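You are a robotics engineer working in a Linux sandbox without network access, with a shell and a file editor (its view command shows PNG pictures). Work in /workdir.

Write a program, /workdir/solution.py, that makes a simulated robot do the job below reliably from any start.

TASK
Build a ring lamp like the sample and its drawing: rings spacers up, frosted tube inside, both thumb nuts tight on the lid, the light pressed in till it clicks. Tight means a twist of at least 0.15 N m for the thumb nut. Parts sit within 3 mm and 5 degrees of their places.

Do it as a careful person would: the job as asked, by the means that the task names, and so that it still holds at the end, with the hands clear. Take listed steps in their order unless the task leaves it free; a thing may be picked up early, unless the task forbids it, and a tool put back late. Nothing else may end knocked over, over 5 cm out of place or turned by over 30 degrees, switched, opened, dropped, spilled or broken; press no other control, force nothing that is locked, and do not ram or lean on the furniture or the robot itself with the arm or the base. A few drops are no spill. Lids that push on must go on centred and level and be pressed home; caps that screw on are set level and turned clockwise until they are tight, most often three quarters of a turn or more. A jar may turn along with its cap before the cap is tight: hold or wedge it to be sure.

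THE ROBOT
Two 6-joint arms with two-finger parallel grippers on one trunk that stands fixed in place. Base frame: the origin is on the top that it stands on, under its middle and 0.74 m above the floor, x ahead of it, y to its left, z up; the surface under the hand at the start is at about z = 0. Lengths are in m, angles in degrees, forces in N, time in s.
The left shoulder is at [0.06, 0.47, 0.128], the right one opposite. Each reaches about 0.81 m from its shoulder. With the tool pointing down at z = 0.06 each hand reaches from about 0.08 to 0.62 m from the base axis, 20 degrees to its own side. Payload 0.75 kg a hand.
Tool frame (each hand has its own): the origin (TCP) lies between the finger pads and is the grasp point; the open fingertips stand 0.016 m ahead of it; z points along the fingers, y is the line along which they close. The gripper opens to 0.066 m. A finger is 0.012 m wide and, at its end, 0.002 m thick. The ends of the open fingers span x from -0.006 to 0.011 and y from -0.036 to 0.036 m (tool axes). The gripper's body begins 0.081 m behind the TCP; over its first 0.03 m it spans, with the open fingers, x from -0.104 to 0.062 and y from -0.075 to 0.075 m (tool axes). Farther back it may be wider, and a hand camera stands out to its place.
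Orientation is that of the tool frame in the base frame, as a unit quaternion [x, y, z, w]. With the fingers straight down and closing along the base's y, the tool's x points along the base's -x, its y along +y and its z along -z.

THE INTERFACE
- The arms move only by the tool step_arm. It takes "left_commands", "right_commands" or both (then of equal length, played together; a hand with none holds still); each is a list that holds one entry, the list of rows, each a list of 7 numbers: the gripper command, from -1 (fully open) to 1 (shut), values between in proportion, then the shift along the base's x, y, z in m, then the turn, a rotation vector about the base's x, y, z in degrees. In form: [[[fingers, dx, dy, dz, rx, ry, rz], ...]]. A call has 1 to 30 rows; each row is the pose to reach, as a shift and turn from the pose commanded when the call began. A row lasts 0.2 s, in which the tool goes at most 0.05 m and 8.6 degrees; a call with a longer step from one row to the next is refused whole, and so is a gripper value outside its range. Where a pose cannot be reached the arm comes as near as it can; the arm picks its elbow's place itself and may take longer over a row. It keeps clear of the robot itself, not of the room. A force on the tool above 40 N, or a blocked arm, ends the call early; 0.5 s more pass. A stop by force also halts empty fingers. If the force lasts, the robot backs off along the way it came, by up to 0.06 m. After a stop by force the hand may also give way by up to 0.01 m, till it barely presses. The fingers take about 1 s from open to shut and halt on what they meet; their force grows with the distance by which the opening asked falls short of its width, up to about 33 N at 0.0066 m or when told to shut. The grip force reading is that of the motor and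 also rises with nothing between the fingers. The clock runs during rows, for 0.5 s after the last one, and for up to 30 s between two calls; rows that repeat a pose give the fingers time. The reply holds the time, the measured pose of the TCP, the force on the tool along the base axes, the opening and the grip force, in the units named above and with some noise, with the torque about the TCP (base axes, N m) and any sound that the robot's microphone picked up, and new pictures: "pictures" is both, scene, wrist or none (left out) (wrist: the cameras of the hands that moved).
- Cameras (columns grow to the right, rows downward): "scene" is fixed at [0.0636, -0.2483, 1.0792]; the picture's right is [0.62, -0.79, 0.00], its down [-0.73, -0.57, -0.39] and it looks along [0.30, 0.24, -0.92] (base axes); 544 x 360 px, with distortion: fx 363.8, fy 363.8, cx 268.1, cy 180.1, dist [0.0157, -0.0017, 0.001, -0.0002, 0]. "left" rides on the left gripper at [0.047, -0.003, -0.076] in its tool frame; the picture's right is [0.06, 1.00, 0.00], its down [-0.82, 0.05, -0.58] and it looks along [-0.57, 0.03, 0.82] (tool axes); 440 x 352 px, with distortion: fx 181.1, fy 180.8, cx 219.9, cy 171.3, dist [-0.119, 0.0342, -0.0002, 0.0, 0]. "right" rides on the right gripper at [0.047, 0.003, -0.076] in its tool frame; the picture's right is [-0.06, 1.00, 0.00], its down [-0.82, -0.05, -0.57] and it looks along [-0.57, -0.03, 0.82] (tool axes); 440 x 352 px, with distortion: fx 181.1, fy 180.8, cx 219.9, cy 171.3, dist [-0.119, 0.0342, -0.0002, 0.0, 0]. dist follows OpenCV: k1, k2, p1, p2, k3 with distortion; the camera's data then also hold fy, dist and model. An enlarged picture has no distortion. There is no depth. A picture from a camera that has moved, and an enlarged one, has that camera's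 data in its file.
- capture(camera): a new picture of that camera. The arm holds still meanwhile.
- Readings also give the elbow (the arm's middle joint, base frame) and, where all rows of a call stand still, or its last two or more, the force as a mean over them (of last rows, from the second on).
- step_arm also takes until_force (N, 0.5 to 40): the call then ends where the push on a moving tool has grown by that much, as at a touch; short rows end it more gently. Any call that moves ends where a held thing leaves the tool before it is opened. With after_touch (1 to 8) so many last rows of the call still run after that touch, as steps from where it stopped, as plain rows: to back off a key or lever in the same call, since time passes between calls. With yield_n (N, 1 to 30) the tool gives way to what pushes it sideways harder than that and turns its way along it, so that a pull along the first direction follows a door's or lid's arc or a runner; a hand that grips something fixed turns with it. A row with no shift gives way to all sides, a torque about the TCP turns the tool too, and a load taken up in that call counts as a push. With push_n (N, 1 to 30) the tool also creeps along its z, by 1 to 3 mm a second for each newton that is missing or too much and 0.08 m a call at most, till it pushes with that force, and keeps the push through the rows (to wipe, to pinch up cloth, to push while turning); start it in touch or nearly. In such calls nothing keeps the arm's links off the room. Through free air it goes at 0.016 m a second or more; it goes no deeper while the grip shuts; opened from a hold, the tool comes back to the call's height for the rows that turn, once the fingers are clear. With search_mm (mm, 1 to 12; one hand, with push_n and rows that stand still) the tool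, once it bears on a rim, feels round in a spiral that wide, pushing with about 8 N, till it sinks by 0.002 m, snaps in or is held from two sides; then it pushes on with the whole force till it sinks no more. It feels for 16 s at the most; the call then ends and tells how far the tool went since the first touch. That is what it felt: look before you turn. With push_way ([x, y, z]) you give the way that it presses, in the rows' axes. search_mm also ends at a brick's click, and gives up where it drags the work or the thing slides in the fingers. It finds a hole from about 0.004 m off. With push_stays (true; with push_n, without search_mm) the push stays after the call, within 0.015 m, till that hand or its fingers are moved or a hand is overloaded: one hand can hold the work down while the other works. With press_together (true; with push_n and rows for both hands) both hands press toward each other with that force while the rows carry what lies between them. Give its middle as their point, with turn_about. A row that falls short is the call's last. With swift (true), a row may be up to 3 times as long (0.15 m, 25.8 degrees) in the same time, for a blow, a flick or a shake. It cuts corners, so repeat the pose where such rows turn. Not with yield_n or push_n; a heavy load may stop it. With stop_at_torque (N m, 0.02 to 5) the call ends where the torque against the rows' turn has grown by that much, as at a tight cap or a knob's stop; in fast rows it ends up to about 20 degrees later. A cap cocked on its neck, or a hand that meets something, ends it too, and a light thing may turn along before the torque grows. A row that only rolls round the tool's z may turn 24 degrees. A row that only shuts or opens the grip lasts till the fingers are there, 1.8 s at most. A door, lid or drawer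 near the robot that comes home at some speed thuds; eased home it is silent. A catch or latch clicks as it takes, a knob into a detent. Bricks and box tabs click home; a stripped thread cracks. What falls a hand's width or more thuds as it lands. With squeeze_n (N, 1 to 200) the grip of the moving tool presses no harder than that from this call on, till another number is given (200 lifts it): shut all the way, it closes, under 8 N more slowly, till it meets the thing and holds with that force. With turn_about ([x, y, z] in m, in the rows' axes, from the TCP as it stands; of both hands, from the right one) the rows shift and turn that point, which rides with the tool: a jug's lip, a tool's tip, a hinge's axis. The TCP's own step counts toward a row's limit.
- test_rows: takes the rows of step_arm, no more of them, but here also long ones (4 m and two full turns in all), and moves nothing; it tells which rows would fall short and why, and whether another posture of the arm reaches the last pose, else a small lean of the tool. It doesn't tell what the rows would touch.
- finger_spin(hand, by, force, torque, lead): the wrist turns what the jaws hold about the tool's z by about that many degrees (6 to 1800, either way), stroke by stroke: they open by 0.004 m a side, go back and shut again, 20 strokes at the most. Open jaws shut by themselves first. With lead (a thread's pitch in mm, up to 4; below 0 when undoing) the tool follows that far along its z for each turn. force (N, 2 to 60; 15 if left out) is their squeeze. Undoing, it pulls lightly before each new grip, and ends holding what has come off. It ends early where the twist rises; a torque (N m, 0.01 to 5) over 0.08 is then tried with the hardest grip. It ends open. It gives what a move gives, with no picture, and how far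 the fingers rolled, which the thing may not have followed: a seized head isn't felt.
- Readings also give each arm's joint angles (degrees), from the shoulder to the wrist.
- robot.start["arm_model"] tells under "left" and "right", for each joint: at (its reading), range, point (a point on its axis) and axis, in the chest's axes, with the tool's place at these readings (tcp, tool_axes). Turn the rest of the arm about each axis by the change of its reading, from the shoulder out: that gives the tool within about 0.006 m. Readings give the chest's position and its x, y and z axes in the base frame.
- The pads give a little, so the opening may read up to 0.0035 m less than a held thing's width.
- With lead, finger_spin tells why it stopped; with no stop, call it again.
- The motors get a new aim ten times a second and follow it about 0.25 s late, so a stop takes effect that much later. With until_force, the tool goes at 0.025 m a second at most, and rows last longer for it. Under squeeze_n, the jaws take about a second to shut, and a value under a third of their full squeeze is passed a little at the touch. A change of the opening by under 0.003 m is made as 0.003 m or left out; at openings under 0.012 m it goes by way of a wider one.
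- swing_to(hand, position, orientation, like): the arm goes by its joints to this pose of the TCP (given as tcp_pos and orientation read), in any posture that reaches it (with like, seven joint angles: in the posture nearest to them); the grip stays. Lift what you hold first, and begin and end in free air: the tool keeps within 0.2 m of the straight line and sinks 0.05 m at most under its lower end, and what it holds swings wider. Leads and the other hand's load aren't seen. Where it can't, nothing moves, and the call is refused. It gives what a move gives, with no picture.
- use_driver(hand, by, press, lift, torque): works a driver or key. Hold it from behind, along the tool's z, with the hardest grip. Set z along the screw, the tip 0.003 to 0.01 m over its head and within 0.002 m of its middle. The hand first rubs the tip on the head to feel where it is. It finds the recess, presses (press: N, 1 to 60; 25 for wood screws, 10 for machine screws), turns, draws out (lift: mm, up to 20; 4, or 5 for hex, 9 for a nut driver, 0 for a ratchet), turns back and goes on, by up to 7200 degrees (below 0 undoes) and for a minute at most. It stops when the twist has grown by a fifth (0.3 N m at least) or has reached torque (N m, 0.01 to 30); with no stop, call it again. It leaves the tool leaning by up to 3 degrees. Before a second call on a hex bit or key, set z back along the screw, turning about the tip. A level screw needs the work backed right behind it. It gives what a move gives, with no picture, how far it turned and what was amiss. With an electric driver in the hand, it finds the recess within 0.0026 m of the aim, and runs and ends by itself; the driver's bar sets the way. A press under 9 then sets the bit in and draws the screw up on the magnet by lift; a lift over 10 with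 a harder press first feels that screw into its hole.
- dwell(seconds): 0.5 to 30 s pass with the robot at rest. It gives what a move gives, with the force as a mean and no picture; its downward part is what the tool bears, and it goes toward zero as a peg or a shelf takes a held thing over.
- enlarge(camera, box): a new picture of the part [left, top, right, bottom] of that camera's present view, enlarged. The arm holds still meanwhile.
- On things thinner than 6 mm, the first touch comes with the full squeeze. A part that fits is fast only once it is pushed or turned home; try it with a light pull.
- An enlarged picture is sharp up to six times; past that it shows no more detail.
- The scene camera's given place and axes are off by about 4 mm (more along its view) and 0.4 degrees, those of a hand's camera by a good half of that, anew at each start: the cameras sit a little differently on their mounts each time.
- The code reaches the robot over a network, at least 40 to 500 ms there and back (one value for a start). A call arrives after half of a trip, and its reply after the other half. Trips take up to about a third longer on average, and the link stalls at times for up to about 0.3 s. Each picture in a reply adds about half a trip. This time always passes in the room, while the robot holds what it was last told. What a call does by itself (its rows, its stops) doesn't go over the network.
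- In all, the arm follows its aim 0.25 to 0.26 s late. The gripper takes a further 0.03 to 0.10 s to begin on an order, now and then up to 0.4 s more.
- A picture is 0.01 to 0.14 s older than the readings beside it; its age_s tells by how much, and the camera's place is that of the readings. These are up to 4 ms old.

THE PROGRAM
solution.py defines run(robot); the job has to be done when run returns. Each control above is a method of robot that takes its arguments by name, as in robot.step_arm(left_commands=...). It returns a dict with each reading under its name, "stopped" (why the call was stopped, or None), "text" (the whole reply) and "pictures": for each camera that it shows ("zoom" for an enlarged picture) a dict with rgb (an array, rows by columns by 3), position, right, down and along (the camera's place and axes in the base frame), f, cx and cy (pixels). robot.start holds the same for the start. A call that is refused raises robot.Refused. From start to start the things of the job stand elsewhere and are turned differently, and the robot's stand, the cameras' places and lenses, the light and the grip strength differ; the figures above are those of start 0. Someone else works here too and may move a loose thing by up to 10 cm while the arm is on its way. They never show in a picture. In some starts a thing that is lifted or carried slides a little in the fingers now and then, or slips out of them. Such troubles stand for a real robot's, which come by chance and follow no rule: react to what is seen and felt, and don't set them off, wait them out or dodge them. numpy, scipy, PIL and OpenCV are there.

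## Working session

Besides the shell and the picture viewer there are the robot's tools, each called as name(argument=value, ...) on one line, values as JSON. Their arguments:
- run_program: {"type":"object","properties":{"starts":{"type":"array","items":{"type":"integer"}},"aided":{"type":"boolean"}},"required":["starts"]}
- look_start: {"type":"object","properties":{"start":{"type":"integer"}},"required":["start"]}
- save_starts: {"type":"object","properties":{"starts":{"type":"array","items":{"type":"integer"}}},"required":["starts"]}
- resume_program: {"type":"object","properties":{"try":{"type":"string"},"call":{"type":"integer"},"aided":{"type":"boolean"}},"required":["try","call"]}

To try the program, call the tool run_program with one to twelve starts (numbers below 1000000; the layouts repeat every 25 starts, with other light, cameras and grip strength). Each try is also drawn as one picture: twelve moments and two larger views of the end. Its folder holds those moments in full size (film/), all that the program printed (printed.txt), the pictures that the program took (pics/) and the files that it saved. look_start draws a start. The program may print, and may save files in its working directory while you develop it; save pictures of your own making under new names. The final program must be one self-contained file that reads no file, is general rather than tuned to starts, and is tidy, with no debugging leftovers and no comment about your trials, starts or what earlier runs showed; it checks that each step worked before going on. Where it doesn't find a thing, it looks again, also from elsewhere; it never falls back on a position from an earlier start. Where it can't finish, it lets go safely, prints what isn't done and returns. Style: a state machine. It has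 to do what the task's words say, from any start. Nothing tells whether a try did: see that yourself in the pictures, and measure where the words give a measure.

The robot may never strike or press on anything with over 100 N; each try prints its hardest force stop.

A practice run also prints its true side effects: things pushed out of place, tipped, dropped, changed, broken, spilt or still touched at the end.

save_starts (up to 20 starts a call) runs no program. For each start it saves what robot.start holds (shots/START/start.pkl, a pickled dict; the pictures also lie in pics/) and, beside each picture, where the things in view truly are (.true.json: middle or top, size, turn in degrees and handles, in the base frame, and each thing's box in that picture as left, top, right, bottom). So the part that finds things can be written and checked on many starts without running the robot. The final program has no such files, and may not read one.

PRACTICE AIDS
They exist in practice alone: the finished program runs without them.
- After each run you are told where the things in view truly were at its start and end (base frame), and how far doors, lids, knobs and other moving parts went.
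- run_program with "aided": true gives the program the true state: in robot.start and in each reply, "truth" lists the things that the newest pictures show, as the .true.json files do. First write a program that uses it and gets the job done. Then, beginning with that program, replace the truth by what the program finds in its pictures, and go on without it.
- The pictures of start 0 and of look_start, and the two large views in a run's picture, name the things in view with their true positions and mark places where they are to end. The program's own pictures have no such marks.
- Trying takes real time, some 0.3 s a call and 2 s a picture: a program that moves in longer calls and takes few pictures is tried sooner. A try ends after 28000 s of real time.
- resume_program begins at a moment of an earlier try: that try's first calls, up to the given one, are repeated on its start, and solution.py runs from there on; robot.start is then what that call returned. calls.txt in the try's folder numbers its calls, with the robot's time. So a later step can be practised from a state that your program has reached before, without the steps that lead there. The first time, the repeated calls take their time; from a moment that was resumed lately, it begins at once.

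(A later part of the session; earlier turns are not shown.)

```bash
cd /workdir; cat src/p4_plan.py
```

```text
# ------------------------------------------------------------ parts and places

@dataclass(eq=False)
class Part:
    """A thing of some kind, and the pose of its top."""
    kind: str
    pose: Pose

    @property
    def middle(self):
        return self.pose.place(-HEIGHT[self.kind] / 2 * UP)

    def overlaps(self, other):
        return apart(self.middle, other.middle) < 0.8 * (RADIUS[self.kind] + RADIUS[other.kind])


def fit_loose(views, kind, pose, radius):
    """The pose of a part that lies on the bench within this distance of a place.

    A single view is a close one. It also tells a ring or a nut that lies upside down.
    """
    if kind == "base":
        pose = seek(views, {"glow": circle(BASE_RADIUS, 72)}, pose, FLAT, radius).pose
        return fit_pose(views, base_outline, pose @ level(0, 0, 0, rod_yaw(views, pose)), FLAT_TURNING)
    if kind in DRUMS and not pose.upright and (kind == "light" or pose.tilt > 30 * DEG):
        return fit_pose(views, body_outline(kind), pose, FLAT_TURNING, radius / 2)
    close, pose = len(views) == 1, pose if pose.upright else pose @ underside(kind)
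    spread = np.array([0.02, 0.02, 0.002, 0.01, 0.01, 1e-6]) if close else FLAT
    if kind in PLATE_RADIUS:
        pose = seek(views, plate_outline(kind), pose, spread, radius).pose
        fit = fit_pose(views, OUTLINES[kind], pose @ level(0, 0, 0, hole_yaw(views, pose)), np.r_[spread[:5], 0.1])
        upside_down = close and kind != "lid" and not shows_spacers(views[0], fit.pose)
    else:
        fit = seek(views, OUTLINES[kind], pose, spread, radius)
        back = seek(views, {"colour": NUT_BACK}, fit.pose, spread, 0.004) if close and kind == "nut" else fit
        upside_down = back.count > fit.count + 12
        if kind == "nut" and close: note("back", fit.count, back.count)  # dev
        fit = back if upside_down else fit
    return Fit(fit.pose @ underside(kind), fit.share, fit.count) if upside_down else fit


def fit_fallen(views, kind, pose):
    """The pose of a part that has fallen near a place: a plate may lean on something, the others may lie any way."""
    if kind in PLATE_RADIUS:
        tips = [(0, 0, 0), *(12 * DEG * heading(angle * DEG) for angle in range(0, 360, 60))]
        fits = [fit_pose(views, plate_outline(kind), Pose(pose.p, turn(tip)), FREE, 0.008) for tip in tips]
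    else:
        x, y = blob_middle(views, kind, pose.p)
        middles = [level(x, y, height, angle * DEG) @ Pose(R=turn((tilt * DEG, 0, 0)))
                   for tilt, height in RESTS[kind] for angle in range(0, 360, 20 if tilt % 180 else 360)]
        fits = [fit_pose(views, body_outline(kind), middle @ Pose(HEIGHT[kind] / 2 * UP), FLAT_TURNING,
                         RADIUS[kind] / 3) for middle in middles]
    return max(fits, key=lambda fit: fit.share * (fit.count > 30))


def best_views(views, point):
    return sorted((view for view in views if view.shows(point)), key=lambda view: view.coarseness(point))[:5]


def recognise(views, kinds):
    """The parts of these kinds that stand on the bench, best first."""
    found = []
    for score, kind, pose in detect(views, kinds, least=0.42):
        near = best_views(views, pose.p)
        if near and (score > 0.68 or kind in ("tube", "light")) and not any(map(Part(kind, pose).overlaps, found)):
            fit = fit_loose(near, kind, pose, 0.018 if kind == "light" else 0.004)
            if fit.share > 0.35: note("seen", kind, round(score, 2), pp(fit.pose), round(fit.share, 2), fit.count)  # dev
            if fit.share > {"nut": 0.68, "light": 0.6}.get(kind, 0.55) and fit.count > 30:
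                found.append(Part(kind, fit.pose))
    return found


def recognise_fallen(views, kind, known):
    """The parts of a kind that lie in any way, besides the known ones."""
    found = []
    for _, _, pose in detect(views, [kind], NEAR_AREA, 0.55, FALLEN_PATTERNS)[:8]:
        near = best_views(views, pose.p)
        if near and not any(map(Part(kind, pose).overlaps, known + found)):
            fit = fit_fallen(near, kind, pose)
            note("fallen", kind, pp(fit.pose), round(fit.share, 2), fit.count)  # dev
            if fit.share > 0.42 and fit.count > 60 and not any(map(Part(kind, fit.pose).overlaps, found)):
                found.append(Part(kind, fit.pose))
    return found


def fit_held(view, kind, pose):
    """The pose of a part in the fingers.

    One picture hardly tells a nut's height, so that is kept. The tube's lean is told by its far end, seen through it.
    """
    turning, sliding = 0.1 if kind in PLATE_RADIUS else 1e-6, 0.0005 if kind == "nut" else 0.005
    top = seek([view], OUTLINES[kind], pose, [0.01, 0.01, sliding, turning, turning, turning], 0.008)
    if kind != "tube" or not pose.upright:
        return top
    foot = fit_pose([view], {"dark": TUBE_END}, top.pose @ level(0, 0, -TUBE_LENGTH), FLAT, 0.012)
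    axes = turn(cross(top.pose.R[:, 2], unit(top.pose.p - foot.pose.p))) @ top.pose.R
    note("foot", round(foot.share, 2))  # dev
    return Fit(Pose(top.pose.p, axes), top.share, top.count) if foot.share > 0.55 else top


# The lamp's parts in their order, in the axes of the base's top. The rods lie on its x axis.
LID_TOP = len(RING_ORDER) * RING_PITCH + PLATE_THICKNESS
STEPS = [*(Part(kind, level(0, 0, i * RING_PITCH + PLATE_THICKNESS)) for i, kind in enumerate(RING_ORDER)),
         Part("tube", level(0, 0, TUBE_LENGTH)),
         Part("lid", level(0, 0, LID_TOP)),
         *(Part("nut", level(side * ROD_OFFSET, 0, LID_TOP + NUT_HEIGHT)) for side in (1, -1)),
         Part("light", level(0, 0, LID_TOP + LIGHT_HEAD))]


def face_outline(plate):
    """The face of a plate in the lamp. The lowest ring's near rim does not show against the base."""
    face = plate_outline(plate.kind)["glow"]
    return lambda camera: {"glow": face[:, (((camera - face[0]) * face[1]).sum(1) > 0.015) | (plate is not STEPS[0])]}


def lamp_outline(steps):
    """The lamp with these parts on it: its uppermost plate, and its rods or the nuts on them."""
    plate = ([Part("base", Pose())] + [step for step in steps if step.kind in PLATE_RADIUS])[-1]
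    nuts = [moved(NUT_FACE, step.pose.p) for step in steps if step.kind == "nut"]
    height, rods = plate.pose.p[2], (1, -1)[len(nuts):]
    tips = [np.array([rod * ROD_OFFSET, 0, ROD_LENGTH - 0.0007]) for rod in rods]

    def outline(camera):
        ends = joined(*nuts, *[moved(drum_border(camera - tip, ROD_RADIUS, min(0.022, tip[2] - height), 12, False), tip)
                               for tip in tips])
        if plate.kind == "base":
            return {**base_outline(camera), "colour": ends}
        inner, outer = bore_of(plate.kind), PLATE_RADIUS[plate.kind]
        face = circle(outer, 72) if len(steps) == len(STEPS) else face_outline(plate)(camera - height * UP)["glow"]
        return {"glow": joined(moved(face, height * UP), rod_sides(camera, height, inner, outer, rods)), "colour": ends}

    return outline


def fit_lamp(views, steps, pose):
    """The pose of the lamp, which may have been shoved and turned a little."""
    outline = lamp_outline(steps)
    pose = seek(views, outline, pose, FLAT_TURNING, 0.028).pose
    fits = {angle: fit_pose(views, outline, pose @ level(0, 0, 0, angle * DEG), FLAT_TURNING)
            for angle in range(-39, 40, 3)}
    return fits[max(fits, key=lambda angle: fits[angle].count - abs(angle) / 3)]


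def mouth_of(step):
    """The pose in which a part just touches what it goes onto or into."""
    floor = {"tube": LID_TOP - RING_PITCH, "light": LID_TOP}.get(step.kind, ROD_LENGTH)
    return level(*step.pose.p[:2], floor + HEIGHT[step.kind])


def fit_placed(views, step, lamp):
    """The pose of a part that was left on the lamp, anywhere between its seat and its mouth."""
    outline = face_outline(step) if step.kind in PLATE_RADIUS else OUTLINES[step.kind]
    outline = {"blue": TUBE_END} if step.kind == "tube" else outline
    spread = FREE if step.kind in PLATE_RADIUS else UPRIGHT
    best = Fit(lamp, 0.0, 0)
    for height in np.arange(0, mouth_of(step).p[2] - step.pose.p[2] + 0.004, 0.004):
        fit = fit_pose(views, outline, (lamp @ step.pose).shifted(height * UP), spread)
        best = max(best, fit, key=lambda f: f.count)
        if best.share > 0.65:
            break
    return best


def drum_points(radius, height, step=0.004):
    """Points on the top and the side of a cylinder whose top lies at the origin."""
    rings = [(r, 0) for r in np.arange(step / 2, radius, step)] + [(radius, z) for z in np.arange(0, height, step)]
    return np.concatenate([circle(r, int(2 * np.pi * r / step) + 3, -z * UP)[0] for r, z in rings])


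def points_of(part):
    points = drum_points(RADIUS[part.kind], HEIGHT[part.kind])
    if part.kind == "base":
        rod = drum_points(ROD_RADIUS, ROD_LENGTH)
        points = np.concatenate([points] + [rod + (side * ROD_OFFSET, 0, ROD_LENGTH) for side in (-1, 1)])
    return part.pose.place(points)


def fixture_points():
    """The front of the drawing, its stand and the sample, and the robot's own posts."""
    y, z = np.mgrid[-0.25:0.42:0.008, 0:0.4:0.008].reshape(2, -1)
    card = y > -0.03
    front = np.c_[np.where(card, 0.543 + 0.45 * np.maximum(z - 0.09, 0), 0.555), y, z]
    feet = (np.abs(y - 0.04) < 0.02) | (np.abs(y - 0.35) < 0.02)
    posts = [drum_points(radius, height, 0.008) + (x, y, height) for x, y, radius, height in (
        (0, 0, 0.06, 0.4), (0.06, 0.47, 0.06, 0.17), (0.06, -0.47, 0.06, 0.17),
        (0.06, 0.47, 0.1, 0.02), (0.06, -0.47, 0.1, 0.02))]
    return np.concatenate([front[np.where(card, feet | (z > 0.075), z < 0.24)], *posts])


FIXTURES = fixture_points()


# ------------------------------------------------------------------- planning

HOVER = 0.04


def block(x, y, z):
    return loft((z[0], x, y), (z[1], x, y))


HAND_BODY = [block((-0.023, 0.023), (-0.078, 0.078), (-0.073, -0.1)),
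             block((0.02, 0.065), (-0.012, 0.012), (-0.072, -0.095)),
             block((-0.116, 0), (-0.028, 0.028), (-0.096, -0.142)),
             block((-0.042, 0.042), (-0.042, 0.042), (-0.1, -0.23))]


class Shape:
    """Convex bodies that move with the tool."""

    def __init__(self, bodies):
        self.faces = [np.unique(ConvexHull(body).equations.round(6), axis=0) for body in bodies]
        corners = np.concatenate(bodies)
        self.low, self.high = corners.min(0) - 0.02, corners.max(0) + 0.02

    @classmethod
    def of_hand(cls, opening):
        return cls(HAND_BODY + [(part + (0, opening / 2, 0)) * (1, side, 1)
                                for part in FINGER_PARTS for side in (-1, 1)])

    @classmethod
    def of_part(cls, kind, held):
        rim = circle(RADIUS[kind], 16)[0]
        return cls([held.place(np.concatenate([rim, rim - HEIGHT[kind] * UP]))])

    def clearance(self, way, points):
        """How near the bodies come to the points on a way of straight lines (0.02 m at most)."""
        least = 0.02
        for start, end in zip(way, way[1:] or way):
            for place in np.linspace(start.p, end.p, int(np.linalg.norm(end.p - start.p) / 0.015) + 2):
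                local = (points - place) @ start.R
                local = local[((local > self.low) & (local < self.high)).all(1)]
                for faces in self.faces if len(local) else []:
                    least = min(least, (local @ faces[:, :3].T + faces[:, 3]).max(1).min())
                if least < 0:
                    return least
        return least


@dataclass
class Grasp:
    """The tool's pose in a part's axes, the width that it grips, and how little it is liked."""
    tool: Pose
    width: float
    cost: float

    @property
    def opening(self):
        return min(self.width + 0.018, FULL_OPENING)

    @property
    def from_below(self):
        return self.tool.R[2, 2] > 0


def leaning(lean):
    """The tool's axes, closing along x and leaning about it, and how far its tips then reach below the TCP."""
    return turn((lean, 0, 0)) @ turn(np.pi / 2 * UP) @ DOWN, FINGERTIP * np.cos(lean) + 0.006 * abs(np.sin(lean))


def grasps_for(kind):
    """Plates are taken by their wall, best astride a rod hole; the other parts from outside."""
    grasps = []
    if kind in PLATE_RADIUS:
        inner, outer = bore_of(kind), PLATE_RADIUS[kind]
        for angle, flip, lean in itertools.product(range(-75, 91, 15), (0, np.pi), range(-40, 41, 10)):
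            axes, tips = leaning(lean * DEG)
            tool = Pose((0, -(FINGERTIP - 0.004) * axes[1, 2], tips - PLATE_THICKNESS + 0.001), axes)
            tool = level(0, 0, 0, angle * DEG) @ level((inner + outer) / 2, 0, 0, flip) @ tool
            grasps.append(Grasp(tool, outer - inner, abs(angle) / 60 + (lean / 20) ** 2))
    else:
        depth, liked = {"tube": (0.018, -30), "nut": (0.0135, 0), "light": (0.017, 0)}[kind]
        for lean in range(-45, 46, 5):
            axes, tips = leaning(lean * DEG)
            tool = Pose((0, -(axes @ (PAD_MIDDLE, 0, FINGERTIP - 0.008))[1], tips - depth), axes)
            grasps.append(Grasp(tool, 2 * RADIUS[kind], ((lean - liked) / 15) ** 2))
    return sorted(grasps, key=lambda grasp: grasp.cost)


GRASPS = {step.kind: grasps_for(step.kind) for step in STEPS}
GRASPS_FROM_BELOW = {kind: [Grasp(underside(kind) @ grasp.tool, grasp.width, grasp.cost) for grasp in grasps]
                     for kind, grasps in GRASPS.items()}


def turns_of(kind, pose):
    """The poses of a part that look alike."""
    return [pose @ level(0, 0, 0, angle * DEG) for angle in range(0, 360, 180 if kind in PLATE_RADIUS else 15)]


def raised(pose, height):
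    return Pose((*pose.p[:2], max(height, pose.p[2])), pose.R)


def strain(arm, poses):
    """How awkward the arm stands in these poses; infinite where it can't."""
    worst = 0.0
    for pose in poses:
        q = arm.chain.joints_for(pose)
        if q is None:
            return np.inf
        worst = max(worst, (max(50 * DEG - q[2], 0) / (25 * DEG)) ** 2 + 0.3 * (q[5] / np.pi) ** 2 + (q[3] / 2) ** 2)
    return worst


def crowding(gap):
    return np.inf if gap < 0.002 else 2 * (max(0.012 - gap, 0) / 0.01) ** 2


@dataclass
class Route:
    """Where a part lies or goes, the tool's way from there up to a safe height, and its cost."""
    pose: Pose
    way: list
    cost: float


NO_ROUTE = Route(Pose(), [], np.inf)


def route_from_bench(arm, kind, poses, grasp, obstacles):
    """The best way to take a part off the bench with this grasp, or to set it down there."""
    hand, load = Shape.of_hand(grasp.opening), Shape.of_part(kind, grasp.tool.inverse())
    obstacles = obstacles[np.linalg.norm(obstacles - poses[0].p, axis=1) < 0.4]
    best = NO_ROUTE
    for pose in poses:
        tool = pose @ grasp.tool
        above = tool.shifted(HOVER * UP)
        if tool.R[2, 2] > -0.55 or (kind in DRUMS and abs(tool.R[2, 1]) > 0.13):
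            continue
        if tool.place(np.concatenate(HAND_BODY))[:, 2].min() < 0.012 or strain(arm, [above]) >= best.cost:
            continue
        near = crowding(hand.clearance([tool, above], obstacles))
        for pull in (0, 0.025, 0.05, 0.075, 0.1) if near < best.cost else ():
            back = above.shifted(pull * unit((arm.chain.shoulder - tool.p) * (1, 0.5, 0)))
            way = [back, raised(back, SAFE_HEIGHT + max(tool.p[2] - 0.02, 0))]
            cost = near + 4 * pull + strain(arm, [tool, *way])
            if (cost < best.cost and load.clearance(way, obstacles) > 0.006
                    and hand.clearance([above, *way], obstacles) > 0.006):
                best = Route(pose, way, cost)
    return best


def route_to_lamp(arm, step, lamp, grasp, obstacles):
    """The best way to bring a part over its place in the lamp, by way of a pose from which that place shows."""
    hand, best = Shape.of_hand(grasp.width + 0.012), NO_ROUTE
    depth = min(mouth_of(step).p[2] - step.pose.p[2] - 0.008, 0.08 if step.kind == "tube" else 0.02)
    for mouth in turns_of(step.kind, lamp @ mouth_of(step)):
        tool = mouth @ grasp.tool
        way = [tool.shifted((ROD_LENGTH + 0.025 + HEIGHT[step.kind] - mouth_of(step).p[2]) * UP)]
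        if step.kind == "tube":
            way.append(way[0].shifted(0.11 * unit((arm.chain.shoulder - tool.p) * (1, 1, 0))))
        elif step.kind not in PLATE_RADIUS:
            way.append(way[0].shifted(-1.5 * RADIUS[step.kind] * unit(tool.R[:, 0] * (1, 1, 0))))
        cost = strain(arm, way)
        if cost < best.cost:
            cost += crowding(hand.clearance([tool.shifted(-depth * UP), tool], obstacles))
        if cost < best.cost:
            best = Route(mouth, way, cost)
    return best


@dataclass(eq=False)
class Plan:
    arm: Arm
    part: Part
    grasp: Grasp
    source: Route
    target: Route
    doubt: float

    @property
    def cost(self):
        return self.grasp.cost + self.source.cost + self.target.cost + self.doubt

    @property
    def to_lamp(self):
        return self.target.pose.p[2] > BASE_TOP + ROD_LENGTH and not self.grasp.from_below


def upright_over(arm, point, contact, elbow=30 * DEG):
    """The most upright pose, with the elbow bent this much, that brings a point of the tool to a point of the room."""
    bearing = np.arctan2(*(point - arm.chain.shoulder)[1::-1])
    for lean in range(30):
        axes = turn(bearing * UP) @ turn((0, -lean * DEG, 0)) @ DOWN
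        q = arm.chain.joints_for(Pose(point - axes @ contact, axes))
        if q is not None and q[2] > elbow:
            break
    return Pose(point - axes @ contact, axes)


def viewpoint(arm, point, azimuth, tip, distance):
    """The tool's pose that shows a point clear of the fingers, seen from this bearing and this far off the vertical."""
    axes = turn(azimuth * UP) @ turn((0, tip - 22 * DEG, 0)) @ turn(np.pi * UP) @ DOWN
    camera = point + distance * (np.sin(tip) * heading(azimuth) + np.cos(tip) * UP)
    return Pose(camera - axes @ arm.chain.mount.p, axes)
```

```bash
cd /workdir; cat dev/n3.py; cat dev/r.py; cat dev/x2.py; cat dev/wrap.py; cat dev/ed.py; cat dev/sum.sh
```

```text
import glob,re,sys
for d in sorted(glob.glob('runs/03[78]_*')+glob.glob('runs/04[026]_*')+[x for a in sys.argv[1:] for x in glob.glob(f'runs/{a}_*')]):
    strokes=[]; 
    for l in open(d+'/notes.txt'):
        if l.startswith('    nut ['): strokes.append([])
        m=re.match(r'\s+twist (-?\d+) (\S+) (\S+) (\S+) (\S+) \[(.*)\]',l)
        if m and strokes: strokes[-1].append((int(m[1]),float(m[2]),float(m[4]),m[6]))
    for s in strokes:
        if not s: continue
        o=[x[2] for x in s]
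        if max(o)-min(o)>0.00045:
            print(d[5:],' '.join(f'{a}:{t:.2f}/{op*1e3:.1f}' for a,t,op,y in s[-22:]))
RESUME=('038_start17',304,'screw')
_choose=Job.choose
def choose(self):
    if self.done==12:
        for d in (10,11):
            self.done=d; note('RECHECK',d); self.screw()
        return None
    return _choose(self)
Job.choose=choose
def _mod():
    import sys,types; m=types.ModuleType('<run_path>'); m.__dict__.update(globals()); sys.modules['<run_path>']=m
U=np.repeat([1e3,1/DEG],3)
def note(*a): print('   ',*a,file=open('notes.txt','a'))
def pp(p): return f'{p.p*1e3} {turn_vector(p.R)/DEG}'
def overlay(name,view,items,k=2):
    im=cv2.resize(np.clip(view.rgb,0,255).astype(np.uint8)[...,::-1],None,fx=k,fy=k,interpolation=cv2.INTER_CUBIC).copy()
    im[cv2.resize(view.clear,None,fx=k,fy=k)<0.5,0]=110
    for o,p in items:
        o=o(p.inverse().place(view.pose.p)) if callable(o) else o
        o=joined(*o.values()) if isinstance(o,dict) else o
        for u in view.project(p.place(o[0])): cv2.circle(im,tuple(np.clip((u+0.5)*k*16-8,-1e6,1e6).astype(int).tolist()),12,(0,0,255),-1,cv2.LINE_AA,4)
    cv2.imwrite(f'o{CUR[0].n:04d}_{name}.jpg',im,[cv2.IMWRITE_JPEG_QUALITY,85])
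CUR=[None]
def enter(job,state):
    r=job.robot; print(f'[{r.n}] t={r.last["time"]:.0f} step {job.done} {state.__name__}',file=open('notes.txt','a'))
    if state.__name__ in('choose','bring','finish','screw','press','check','recover'):
        _mod(); rep=[a.reply for a in job.arms]
        job.robot=None; job.__dict__.pop('first',0)
        for a in job.arms: a.robot=None; a.reply=None
        pickle.dump((job,state.__name__,r.n),open(f'ck_{r.n:04d}.pkl','wb'))
        job.robot=r
        for a,x in zip(job.arms,rep): a.robot=r; a.reply=x
def tr(job,name='thumb nut'):
    r=job.robot.last
    return [(t['centre'],t['yaw'],t['tilt']) for t in r.get('truth',[]) if t['name'] in (name,'lamp base') and t['centre'][2]>0.05]
RESUME=None
def run(robot):
    import traceback
    r=Logged(robot); CUR[0]=r
    try:
        if RESUME:
            _mod(); job,name,r.n=pickle.load(open(f'/workdir/runs/{RESUME[0]}/ck_{RESUME[1]:04d}.pkl','rb')); job.robot=r
            for a in job.arms: a.robot=r; a.__dict__.setdefault('snapped',False); a.read(robot.start)
            for k,v in dict(lamp_seen_by=None,at_lamp=False,fastened=False,tours=1,failed=[]).items(): job.__dict__.setdefault(k,v)
            job.patience=PATIENCE; job.first=getattr(job,RESUME[2] if len(RESUME)>2 else name); job.run()
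        else: Job(r).run()
    except Exception: print(traceback.format_exc()[-1500:])
    finally: r.save(); print('cpu',round(_time.process_time()))
# ------------------------------------------------------------------ dev wrapper
import pickle, os, time as _time
np.set_printoptions(linewidth=200, suppress=True, precision=2)
class Logged:
    def __init__(s, robot, start=None):
        s._r=robot; s.start=start or robot.start; s.Refused=robot.Refused; s.log=[('start',{},s.start)]; s.n=0; s.last=robot.start
    def __getattr__(s,name):
        if name.startswith('_'): raise AttributeError(name)
        f=getattr(s._r,name)
        def g(**kw):
            s.n+=1; r=f(**kw); s.log.append((name,kw,r))
            if 'time' in r: s.last=r
            return r
        return g
    def save(s): pickle.dump(s.log,open('log.pkl','wb'))
def Rx(d): return turn([d*DEG,0,0])
def Ry(d): return turn([0,d*DEG,0])
def Rz(d): return turn([0,0,d*DEG])
def sub(p,a,b):
    s=open(p).read(); assert s.count(a)==1,(p,a,s.count(a)); open(p,'w').write(s.replace(a,b))
def between(p,a,b,new):
    s=open(p).read(); i=s.index(a); j=s.index(b,i); open(p,'w').write(s[:i]+new+s[j:])
B,V,A,P,J=['/workdir/src/'+n+'.py' for n in ('p1_base','p2_vision','p3_arm','p4_plan','p5_job')]
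#!/bin/bash
cd /workdir; for d in runs/$1_start*; do echo "== $d $(grep '^\[' $d/notes.txt | tail -1)"; awk '/^\[/{k=$4" "$5} /stroke/{c[k]++} END{for(x in c) if(c[x]>(x~/sink/?26:7)) printf "%s:%d  ",x,c[x]}' $d/notes.txt; grep -E "SETBACK|reseat" $d/notes.txt | tr '\n' ';'; echo; python dev/nuts.py ${d#runs/} | cut -d' ' -f2-; done
```

```bash
cd /workdir; python dev/n3.py; sed -n '/\[284\]/,$p' runs/046_start29/notes.txt | head -120
```

```text
042_start11 -100:0.03/22.3 -62:-0.02/22.3 -24:-0.02/22.2 14:-0.00/22.1 52:-0.01/21.3 90:-0.02/21.3 128:0.00/21.1 167:-0.02/21.1
042_start11 -100:0.03/22.2 -63:0.01/21.5 -26:0.05/21.3 7:0.02/21.3 41:0.01/21.3 74:0.02/21.1 107:0.05/21.1 140:0.04/21.1
042_start11 -100:0.01/22.2 -60:0.03/22.1 -22:0.02/21.3 16:0.02/21.1 54:0.06/21.1 85:0.04/21.1 116:0.05/21.1 147:0.05/21.1
042_start11 -41:0.04/20.7 -35:0.06/20.7 -30:0.05/20.7 -25:0.06/20.7 -20:0.04/20.7 -15:-0.02/20.8 -9:-0.02/20.8 -4:0.00/20.8 1:0.03/20.8 6:0.04/20.8 12:-0.01/20.8 17:-0.03/20.8 22:0.01/20.8 27:0.03/20.8 32:0.02/20.8 38:0.02/20.8 43:0.03/20.8 48:0.03/20.8 53:0.19/20.8 58:0.29/20.8 63:0.46/21.3 68:0.34/22.1
042_start11 -100:0.20/21.5 -95:0.18/21.5 -90:0.21/21.5 -85:0.16/21.1 -80:0.18/21.3 -75:0.13/20.8 -70:0.08/20.3 -65:0.17/18.6 -60:0.09/18.0 -55:0.21/17.7
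042_start11 -109:0.04/22.1 -79:0.06/21.5 -48:0.00/21.5 -18:0.05/21.3 13:0.01/21.3 44:0.16/21.3 53:0.21/21.3 58:0.25/21.3 63:0.28/21.5
042_start19 -100:0.06/22.2 -69:0.02/22.2 -38:0.03/21.5 -7:0.04/21.5 23:0.05/21.1 54:0.05/21.1 85:0.02/21.1 116:0.03/21.1 147:0.03/21.1
042_start19 -100:0.04/22.2 -65:-0.01/21.5 -30:0.01/21.5 5:0.02/21.5 40:0.02/21.5 75:0.01/21.5 110:-0.03/21.5 146:-0.00/21.5
042_start20 -103:0.00/22.1 -66:-0.01/21.4 -29:0.00/21.4 8:0.07/21.1 36:0.14/21.1 50:0.21/21.1 55:0.26/21.1 60:0.29/21.4
042_start22 -100:0.03/22.1 -62:0.04/21.4 -28:0.04/21.2 7:0.02/21.2 42:0.01/21.2 76:0.01/21.2 111:0.03/21.2 146:0.06/21.2
042_start22 -100:0.08/22.5 -73:0.06/22.5 -46:0.06/22.3 -19:0.05/22.3 7:0.07/22.3 34:0.07/21.4 61:0.07/21.2 88:0.07/21.2 115:0.06/21.2 142:0.07/21.2
042_start9 -100:0.02/22.3 -61:0.01/22.0 -21:-0.01/21.2 18:0.01/21.2 57:0.04/21.2 93:-0.00/21.2 130:0.02/21.2 166:0.04/21.2
046_start25 -112:-0.01/21.4 -84:0.00/21.4 -56:0.04/21.4 -28:0.04/21.4 1:0.05/21.4 29:0.05/21.3 57:0.15/21.3 67:0.16/21.4 77:0.18/21.6 82:0.13/22.1 87:0.19/22.2 92:0.08/21.4 97:0.07/15.4 102:-0.04/12.5
046_start25 -111:0.01/21.4 -82:0.02/21.4 -53:0.00/21.4 -24:0.02/21.4 5:0.03/21.3 33:0.16/21.3 42:0.14/21.4 51:0.19/21.4 56:0.26/21.4 61:0.26/21.6 66:0.29/21.8
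046_start26 -100:-0.02/21.8 -60:0.03/21.3 -22:0.05/21.3 11:0.03/21.3 44:0.03/21.3 77:-0.01/21.3 111:0.07/21.3 140:0.03/21.3
046_start27 -100:0.02/22.2 -60:0.04/22.1 -24:0.01/21.3 12:-0.00/21.3 48:0.02/21.1 83:0.03/21.1 119:0.02/21.1 155:0.03/21.1
046_start27 -116:0.11/21.1 -95:0.08/21.1 -75:0.08/21.1 -55:0.12/21.1 -37:0.08/21.1 -19:0.12/21.1 -1:0.12/21.1 17:0.44/22.2 22:0.38/22.4 27:0.02/22.2 32:0.03/21.6 37:0.10/21.1 42:0.20/20.8
046_start27 -100:-0.03/21.6 -60:0.06/21.4 -28:0.00/21.3 3:0.04/21.1 35:0.02/21.1 67:0.05/21.3 99:0.03/21.3 130:-0.00/21.3 162:0.02/21.3
046_start27 -100:0.06/22.2 -69:0.02/21.4 -39:0.02/21.4 -8:-0.01/21.3 22:0.02/21.3 53:0.07/21.3 82:0.05/21.3 111:0.03/21.3 140:0.02/21.1
046_start27 -111:0.08/21.1 -85:0.07/21.1 -59:0.07/21.1 -33:0.12/21.1 -16:0.38/22.1 -11:0.24/21.9 -6:0.27/21.9
046_start28 -100:-0.00/22.6 -60:0.08/22.6 -33:0.00/22.1 -7:-0.04/21.1 20:0.11/21.1 39:0.06/21.1 59:0.05/21.1 78:0.08/21.1 98:-0.02/21.1 117:0.03/21.1 137:0.06/21.1 156:0.05/21.1
046_start29 -109:0.00/21.4 -78:0.04/21.4 -48:0.03/21.4 -17:0.07/21.2 13:0.05/21.2 42:0.08/21.2 68:0.14/21.2 82:0.20/21.6 87:0.18/21.6 92:0.19/22.0 97:0.18/22.4 102:0.16/22.4 107:0.08/22.2 112:0.01/21.6 117:0.10/21.0 122:0.16/20.6 127:0.14/20.8 132:0.20/20.4 137:0.11/19.4 142:-0.00/16.0
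046_start30 -100:0.09/22.7 -75:0.05/22.4 -50:0.04/21.3 -25:0.07/21.3 -1:0.04/21.3 24:0.04/21.3 49:0.00/21.3 74:-0.02/21.3 99:0.04/21.3 124:0.03/21.3 149:0.03/21.3
046_start31 -100:0.04/22.0 -65:0.05/21.6 -33:0.01/21.4 -1:0.07/21.4 28:-0.02/21.3 57:0.00/21.3 86:0.03/21.3 115:0.00/21.3 144:0.06/21.3
[284] t=1010 step 10 screw
    lean 0 left
    nut [-0.01 -0.34  5.04] 0.93 [([0.359, 0.009, 0.078], -98.0, 0), ([0.365, 0.044, 0.16], 11.0, 0)]
       twist -100 -0.01 0.094 0.0212 -2.8 [-98.0, -25.0]
       twist -60 0.03 0.094 0.0212 -3.0 [-98.0, -65.0]
       twist -24 0.01 0.094 0.0212 -3.1 [-98.0, -101.0]
       twist 13 -0.01 0.094 0.0212 -3.3 [-99.0, -137.0]
       twist 49 0.03 0.094 0.0212 -3.3 [-99.0, -174.0]
       twist 86 0.0 0.094 0.0212 -3.5 [-99.0, 150.0]
       twist 122 0.01 0.094 0.0212 -3.7 [-99.0, 114.0]
       twist 159 -0.02 0.094 0.0212 -3.8 [-99.0, 96.0]
    nut [-0.03 -0.5   4.56] 0.89 [([0.359, 0.009, 0.078], -99.0, 0), ([0.365, 0.044, 0.16], 96.0, 0)]
       twist -100 0.01 0.075 0.0212 -3.9 [-99.0, 65.0]
       twist -60 -0.01 0.075 0.0212 -4.0 [-99.0, 25.0]
       twist -20 0.01 0.075 0.0212 -4.1 [-98.0, -15.0]
       twist 20 0.02 0.075 0.0212 -4.3 [-98.0, -54.0]
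       twist 59 0.01 0.075 0.0212 -4.6 [-98.0, -93.0]
       twist 97 0.01 0.075 0.0212 -4.8 [-98.0, -131.0]
       twist 136 0.03 0.075 0.0212 -5.1 [-98.0, -170.0]
       twist 175 0.01 0.075 0.0212 -5.1 [-98.0, -174.0]
    nut [ 0.01 -0.45  4.32] 0.96 [([0.359, 0.009, 0.078], -98.0, 0), ([0.365, 0.044, 0.159], -174.0, 0)]
       twist -100 0.03 0.06 0.0214 -2.5 [-98.0, 154.0]
       twist -63 0.03 0.06 0.0212 -2.6 [-98.0, 118.0]
       twist -27 0.04 0.06 0.0212 -2.6 [-98.0, 82.0]
       twist 9 0.05 0.06 0.0212 -2.6 [-98.0, 46.0]
       twist 43 0.05 0.06 0.0212 -2.8 [-99.0, 13.0]
       twist 75 0.05 0.06 0.0212 -3.0 [-99.0, -19.0]
       twist 107 0.01 0.06 0.0212 -3.1 [-98.0, -52.0]
       twist 140 0.05 0.06 0.0212 -3.4 [-98.0, -84.0]
    nut [ 0.16 -0.47  3.26] 0.9 [([0.359, 0.009, 0.078], -98.0, 0), ([0.365, 0.044, 0.158], -84.0, 0)]
       twist -100 0.04 0.075 0.0214 -3.7 [-98.0, -116.0]
       twist -64 0.04 0.075 0.0214 -3.6 [-99.0, -152.0]
       twist -29 -0.02 0.075 0.0212 -3.9 [-99.0, 174.0]
       twist 7 0.05 0.075 0.0212 -3.9 [-99.0, 139.0]
       twist 39 0.04 0.075 0.0212 -4.1 [-99.0, 106.0]
       twist 72 0.01 0.075 0.0212 -4.3 [-99.0, 74.0]
       twist 104 0.02 0.075 0.0212 -4.4 [-99.0, 41.0]
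       twist 137 0.02 0.075 0.0212 -4.5 [-99.0, 9.0]
    nut [ 0.22 -0.36  2.43] 0.91 [([0.359, 0.009, 0.078], -99.0, 0), ([0.365, 0.044, 0.157], 9.0, 0)]
       twist -100 0.04 0.084 0.0214 -2.7 [-99.0, -26.0]
       twist -65 -0.01 0.084 0.0214 -2.6 [-99.0, -61.0]
       twist -29 0.02 0.084 0.0212 -2.7 [-99.0, -96.0]
       twist 6 0.06 0.084 0.0212 -3.0 [-99.0, -131.0]
       twist 36 -0.01 0.084 0.0212 -3.1 [-99.0, -161.0]
       twist 67 0.05 0.084 0.0212 -3.1 [-99.0, 169.0]
       twist 97 0.01 0.084 0.0212 -3.2 [-99.0, 138.0]
       twist 128 0.02 0.084 0.0212 -3.2 [-99.0, 108.0]
       twist 158 0.02 0.084 0.0212 -3.2 [-99.0, 96.0]
    nut [ 0.2  -0.52  1.49] 0.89 [([0.359, 0.009, 0.078], -99.0, 0), ([0.365, 0.044, 0.157], 96.0, 0)]
       twist -100 0.0 0.084 0.0214 -1.2 [-99.0, 63.0]
       twist -60 -0.05 0.084 0.0214 -1.3 [-99.0, 23.0]
       twist -20 0.04 0.084 0.0212 -1.4 [-99.0, -16.0]
       twist 14 0.06 0.084 0.0212 -1.6 [-99.0, -50.0]
       twist 45 -0.01 0.084 0.0212 -1.7 [-99.0, -80.0]
       twist 76 -0.0 0.084 0.0212 -1.7 [-99.0, -111.0]
       twist 107 0.04 0.084 0.0212 -1.8 [-99.0, -142.0]
       twist 138 -0.02 0.084 0.0212 -2.0 [-99.0, -172.0]
    nut [ 0.25 -0.36  0.51] 0.89 [([0.359, 0.009, 0.078], -99.0, 0), ([0.365, 0.044, 0.156], -172.0, 0)]
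       twist -109 0.02 0.084 0.0214 -1.3 [-99.0, 162.0]
       twist -78 -0.03 0.084 0.0214 -1.4 [-99.0, 132.0]
       twist -48 0.01 0.084 0.0214 -1.5 [-99.0, 101.0]
       twist -17 0.02 0.084 0.0212 -1.6 [-99.0, 71.0]
       twist 14 0.03 0.084 0.0212 -1.7 [-99.0, 41.0]
       twist 45 0.03 0.084 0.0212 -1.7 [-99.0, 10.0]
       twist 76 0.0 0.084 0.0212 -1.8 [-99.0, -20.0]
       twist 107 -0.01 0.084 0.0212 -2.1 [-99.0, -51.0]
       twist 137 0.04 0.084 0.0212 -2.2 [-99.0, -82.0]
    nut [ 0.38 -0.72  0.31] 0.94 [([0.36, 0.009, 0.078], -99.0, 0), ([0.365, 0.044, 0.155], -82.0, 0)]
       twist -109 0.0 0.084 0.0214 -2.6 [-99.0, -106.0]
       twist -78 0.04 0.084 0.0214 -2.7 [-99.0, -137.0]
       twist -48 0.03 0.084 0.0214 -2.8 [-99.0, -168.0]
       twist -17 0.07 0.084 0.0212 -2.9 [-99.0, 162.0]
       twist 13 0.05 0.084 0.0212 -3.1 [-99.0, 133.0]
       twist 42 0.08 0.084 0.0212 -3.2 [-99.0, 104.0]
       twist 68 0.14 0.084 0.0212 -3.5 [-99.0, 79.0]
       twist 82 0.2 0.084 0.0216 -3.5 [-99.0, 69.0]
       twist 87 0.18 0.084 0.0216 -3.5 [-99.0, 65.0]
       twist 92 0.19 0.084 0.022 -3.4 [-99.0, 64.0]
       twist 97 0.18 0.084 0.0224 -3.5 [-99.0, 63.0]
       twist 102 0.16 0.084 0.0224 -3.4 [-99.0, 62.0]
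       twist 107 0.08 0.084 0.0222 -3.5 [-99.0, 62.0]
       twist 112 0.01 0.084 0.0216 -3.3 [-99.0, 62.0]
       twist 117 0.1 0.084 0.021 -3.3 [-99.0, 62.0]
       twist 122 0.16 0.084 0.0206 -3.0 [-99.0, 62.0]
       twist 127 0.14 0.084 0.0208 -2.8 [-99.0, 62.0]
       twist 132 0.2 0.084 0.0204 -3.0 [-98.0, 62.0]
       twist 137 0.11 0.084 0.0194 -2.9 [-97.0, 62.0]
       twist 142 -0.0 0.084 0.016 -2.9 [-90.0, 70.0]
    nut [10.71 15.84  0.79] 0.19 [([0.389, 0.029, 0.078], -123.0, 0), ([0.408, 0.06, 0.155], 37.0, 0)]
    SETBACK the nut is not seen on its rod
[429] t=1320 step 10 recover
[436] t=1335 step 10 check
    lamp [ 18.04 -15.21   0.     0.     0.     7.71] 0.16 65 [([0.389, 0.029, 0.078], -123.0, 0)] -91.3
    lamp [-20.54  13.52   0.    -0.    -0.    -4.74] 0.14 45 [([0.389, 0.029, 0.078], -123.0, 0)] -103.7
    placed [-0.74 -1.63 13.73 -0.   -0.   -0.  ] 0.08 12
    SETBACK the nut is not in its place
[438] t=1346 step 10 recover
[444] t=1367 step 10 search
    seen nut 0.97 [236.84  41.68  16.  ] [-0. -0.  0.] 0.91 328
    seen light 0.94 [ 322.12 -458.99   36.  ] [-0. -0.  0.] 0.84 360
    seen light 0.49 [ 668.91 -588.99   36.11] [-0.05 -0.04 -0.  ] 0.37 22
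    fallen nut [427.94  11.32  16.73] [  20.69  -45.29 -124.44] 0.52 74
    fallen nut [449.78  27.23  11.8 ] [45.67 97.34 97.34] 0.36 138
[484] t=1554 step 10 choose
    plan left nut [0.   3.85 3.3 ] [ 122.05 -122.05   10.68] [0.36 0.05 0.17] [0.44 0.12 0.43]
[484] t=1554 step 10 inspect
    lamp [-2.75 20.53  0.   -0.   -0.    4.75] 0.15 49 [([0.389, 0.029, 0.078], -123.0, 0)] -94.3
    SETBACK the lamp is not where it was
[486] t=1595 step 10 recover
[492] t=1609 step 10 search
    seen nut 1.0 [236.55  41.49  16.  ] [-0. -0.  0.] 0.91 328
    seen light 0.95 [ 322.   -459.13   36.  ] [ 0. -0.  0.] 0.81 344
    fallen nut [437.76  29.23  11.8 ] [49.01 94.15 94.15] 0.42 88
    fallen nut [367.98  65.11  16.  ] [ 0. -0. -0.] 0.0 0
    fallen nut [434.36  43.5   16.73] [  26.98  -37.85 -103.98] 0.35 117
[532] t=1797 step 10 choose
    plan left nut [0.   1.07 3.3 ] [-122.05  122.05   10.68] [0.36 0.05 0.17] [0.44 0.51 0.34]
[532] t=1797 step 10 inspect
    lamp [-1.66 20.2   0.   -0.   -0.   17.72] 0.15 50 [([0.389, 0.029, 0.078], -123.0, 0)] -81.3
    SETBACK the lamp is not where it was
```

```bash
cd /workdir; cat src/p1_base.py
```

```text
"""Builds the ring lamp: eight rings, the tube, the lid, two thumb nuts and the light.

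The hands lie degrees away from where their motors read them, so the program
first learns each arm's errors from the rings on the mat. After that every
part is found, picked up, measured in the hand and set in place by sight.
Lengths are in metres; angles are in radians unless a name says otherwise.
"""
import itertools
from collections import Counter
from contextlib import suppress
from dataclasses import dataclass

import cv2
import numpy as np
from scipy import ndimage
from scipy.linalg import block_diag
from scipy.spatial import ConvexHull, cKDTree
from scipy.spatial.transform import Rotation

# The parts.
RING_RADIUS = {"small": 0.04685, "medium": 0.05382, "large": 0.0608, "widest": 0.0678}
PLATE_RADIUS = {**RING_RADIUS, "lid": 0.04685}
RING_ORDER = ["small", "medium", "large", "widest", "widest", "large", "medium", "small"]
RING_BORE, LID_BORE = 0.02585, 0.01375
PLATE_THICKNESS, RING_PITCH = 0.009, 0.014
SPACER_WIDTH, SPACER_OFFSET = 0.008, 0.0265
HOLE_RADIUS, ROD_RADIUS, ROD_OFFSET = 0.0033, 0.003, 0.036
BASE_RADIUS, BASE_TOP, ROD_LENGTH = 0.05585, 0.026, 0.130
TUBE_RADIUS, TUBE_BORE, TUBE_LENGTH = 0.0239, 0.0215, 0.110
NUT_RADIUS, NUT_COLLAR, NUT_BODY, NUT_HEIGHT = 0.0118, 0.007, 0.012, 0.016
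LIGHT_RADIUS, LIGHT_SPOT, LIGHT_HEAD, LIGHT_HEIGHT = 0.018, 0.007, 0.020, 0.036
RADIUS = {**PLATE_RADIUS, "base": BASE_RADIUS, "tube": TUBE_RADIUS, "nut": NUT_RADIUS, "light": LIGHT_RADIUS}
HEIGHT = {**dict.fromkeys(PLATE_RADIUS, PLATE_THICKNESS),
          "base": BASE_TOP, "tube": TUBE_LENGTH, "nut": NUT_HEIGHT, "light": LIGHT_HEIGHT}
# The small round parts as sets of cylinders: the radius, and how far below the top each begins and ends.
DRUMS = {"tube": [(TUBE_RADIUS, 0, TUBE_LENGTH)],
         "nut": [(NUT_RADIUS, 0, NUT_BODY), (NUT_COLLAR, NUT_BODY, NUT_HEIGHT), (ROD_RADIUS, 0, NUT_HEIGHT)],
         "light": [(LIGHT_RADIUS, 0, LIGHT_HEAD), (LID_BORE, LIGHT_HEAD, LIGHT_HEIGHT), (LIGHT_SPOT, 0, 0.001)]}
# The ways in which they come to rest: the tilt in degrees, and the height of the middle.
RESTS = {kind: [(0, HEIGHT[kind] / 2), (90, RADIUS[kind])] for kind in DRUMS}
RESTS["nut"] += [(180, NUT_HEIGHT / 2), (40, 0.0106)]
RESTS["light"] += [(180, LIGHT_HEIGHT / 2)]

# The robot.
HANDS = ("left", "right")
JOINTS = [0, 1, 3, 4, 5, 6]
FULL_OPENING, FINGERTIP, PAD_MIDDLE, WRIST = 0.066, 0.016, 0.0025, 0.2
UP = np.array([0.0, 0.0, 1.0])
DOWN = np.diag([-1.0, 1.0, -1.0])
DEG = np.pi / 180


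# ------------------------------------------------------------------ geometry

def turn(vector):
    return cv2.Rodrigues(np.asarray(vector, float))[0]


def turn_vector(matrix):
    return Rotation.from_matrix(matrix).as_rotvec()


def cross(a, b):
    return a[..., [1, 2, 0]] * b[..., [2, 0, 1]] - a[..., [2, 0, 1]] * b[..., [1, 2, 0]]


def unit(vectors):
    return vectors / (np.linalg.norm(vectors, axis=-1, keepdims=True) + 1e-12)


def heading(angle):
    return np.array([np.cos(angle), np.sin(angle), 0.0])


class Pose:
    """A place and a set of axes."""

    def __init__(self, p=(0, 0, 0), R=None):
        self.p = np.array(p, float)
        self.R = np.eye(3) if R is None else R

    def __matmul__(self, other):
        return Pose(self.p + self.R @ other.p, self.R @ other.R)

    def inverse(self):
        return Pose(-self.R.T @ self.p, self.R.T)

    def place(self, points):
        return np.asarray(points) @ self.R.T + self.p

    def shifted(self, shift):
        return Pose(self.p + shift, self.R)

    def nudged(self, twist):
        return Pose(self.p + twist[:3], turn(twist[3:6]) @ self.R)

    def twist_to(self, other):
        return np.r_[other.p - self.p, turn_vector(other.R @ self.R.T)]

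    @property
    def yaw(self):
        return np.arctan2(self.R[1, 0], self.R[0, 0])

    @property
    def tilt(self):
        return np.arccos(np.clip(abs(self.R[2, 2]), 0, 1))

    @property
    def upright(self):
        return self.R[2, 2] > 0.8


def level(x, y, z, yaw=0.0):
    return Pose((x, y, z), turn(yaw * UP))


def underside(kind):
    """The pose of a part's lower end in the axes of its top, and the other way round. The light's is its head's."""
    return Pose(-(LIGHT_HEAD if kind == "light" else HEIGHT[kind]) * UP, turn((np.pi, 0, 0)))


def apart(a, b):
    """The level distance between two points."""
    return np.hypot(a[0] - b[0], a[1] - b[1])


# ---------------------------------------------------------------- kinematics

class Chain:
    """One arm's kinematics: as its motors read it, and as it really stands."""

    OFFSET, GAIN, FLEX = slice(0, 6), slice(6, 12), slice(12, 18)
    FOOT, MOUNT, BLOOM = slice(18, 24), slice(24, 30), 30
    SPREAD = np.r_[np.array([2, 1, 1, 4, 2, 4]) * DEG, np.full(6, 0.002),
                   np.array([0.01, 0.03, 0.12, 0.3, 0.3, 0.3]) * DEG,
                   0.005, 0.005, 0.002, 0.5 * DEG, 0.5 * DEG, 0.01 * DEG,
                   np.full(3, 0.0025), np.full(3, 0.3 * DEG), 0.5]
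    MARGINS = np.array([(3, -3), (3, -3), (20, -3), (3, -3), (3, -3), (3, -3)]) * DEG
    LINK_MASS = np.array([0.8, 0.32, 0.41, 0.115, 0.6])

    def __init__(self, start, hand):
        model, chest = start["arm_model"][hand], np.array(start["chest position"])
        self.home = np.array(model["at"])[JOINTS] * DEG
        self.limits = np.array(model["range"])[JOINTS] * DEG
        self.points = np.array(model["point"])[JOINTS] + chest
        self.axes = unit(np.array(model["axis"])[JOINTS])
        self.tool = Pose(model["tcp"] + chest,
                         Rotation.from_matrix(np.transpose(model["tool_axes"])).as_matrix())
        picture = start["pictures"][hand]
        axes = Rotation.from_matrix(np.transpose([picture["right"], picture["down"], picture["along"]]))
        self.mount = read_pose(start, hand).inverse() @ Pose(picture["position"], axes.as_matrix())
        self.shoulder = self.points[1]
        self.errors = np.zeros(len(self.SPREAD))

    def frames(self, q):
        """The tool's pose, and a point on each joint's axis with its direction."""
        R, t = np.eye(3), np.zeros(3)
        points, axes = np.empty((6, 3)), np.empty((6, 3))
        for i in range(6):
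            points[i], axes[i] = R @ self.points[i] + t, R @ self.axes[i]
            R = R @ turn(self.axes[i] * (q[i] - self.home[i]))
            t = points[i] - R @ self.points[i]
        return Pose(t, R) @ self.tool, points, axes

    def nominal(self, q):
        return self.frames(q)[0]

    def jacobian(self, q):
        tool, points, axes = self.frames(q)
        return np.vstack([cross(axes, tool.p - points).T, axes.T])

    def load(self, q):
        """The torque of the arm's own weight on each joint."""
        tool, at, axes = self.frames(q)
        centres = np.array([0.3 * at[1] + 0.7 * at[2], 0.65 * at[2] + 0.35 * at[4],
                            0.18 * at[2] + 0.82 * at[4], tool.place((0, 0, -0.154)),
                            tool.place((-0.022, 0, -0.105))])
        levers = cross(centres[None] - at[:, None], -9.81 * UP)
        carried = np.triu(np.ones((6, 6)))[:, 1:] * self.LINK_MASS
        return np.einsum("jk,jkd,jd->j", carried, levers, axes)

    def actual(self, q, errors=None, load=None):
        e = self.errors if errors is None else errors
        load = self.load(q) if load is None else load
        tool = self.nominal(q + e[self.OFFSET] + e[self.GAIN] * (q - self.home) + e[self.FLEX] * load)
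        return Pose(self.shoulder).nudged(e[self.FOOT]) @ tool.shifted(-self.shoulder)

    def lens(self, errors=None):
        """The hand camera's real pose on the tool."""
        return self.mount.nudged((self.errors if errors is None else errors)[self.MOUNT])

    def solve(self, target, seed, forward=None, bounded=True):
        """Joint angles that bring the tool to the target or near it, and how far off it stays."""
        forward = forward or self.actual
        weight = np.array([1, 1, 1, 0.2, 0.2, 0.2])
        low, high = (self.limits + bounded * self.MARGINS).T
        q = np.array(seed, float)
        for _ in range(25):
            miss = forward(q).twist_to(target) * weight
            if np.linalg.norm(miss) < 1e-5:
                break
            J = self.jacobian(q) * weight[:, None]
            step = np.linalg.solve(J.T @ J + 1e-6 * np.eye(6), J.T @ miss)
            q = np.clip(q + step * min(1, 0.5 / np.abs(step).max()), low, high)
        return q, np.linalg.norm(miss)

    def first_guess(self, target):
        """Rough elbow-up joint angles for a pose of the tool."""
        wrist = target.place((0, 0, -WRIST)) - self.shoulder
        q = np.array([self.axes[0][2] * np.arctan2(wrist[1], wrist[0]), 0, 1.4, 0, 1.6, 0])
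        tool, _, axes = self.frames(q)
        q[5] = np.arctan2(axes[5] @ cross(tool.R[:, 1], target.R[:, 1]), tool.R[:, 1] @ target.R[:, 1])
        return q

    def joints_for(self, target):
        """The elbow-up joint angles for a target, or None where it is out of reach."""
        if not 0.2 < np.linalg.norm(target.place((0, 0, -WRIST)) - self.shoulder) < 0.61:
            return None
        q, miss = self.solve(target, self.first_guess(target))
        return q if miss < 1e-4 else None


def read_pose(reply, hand):
    return Pose(reply[f"{hand}_tcp_pos"], Rotation.from_quat(reply[f"{hand}_orientation"]).as_matrix())
```

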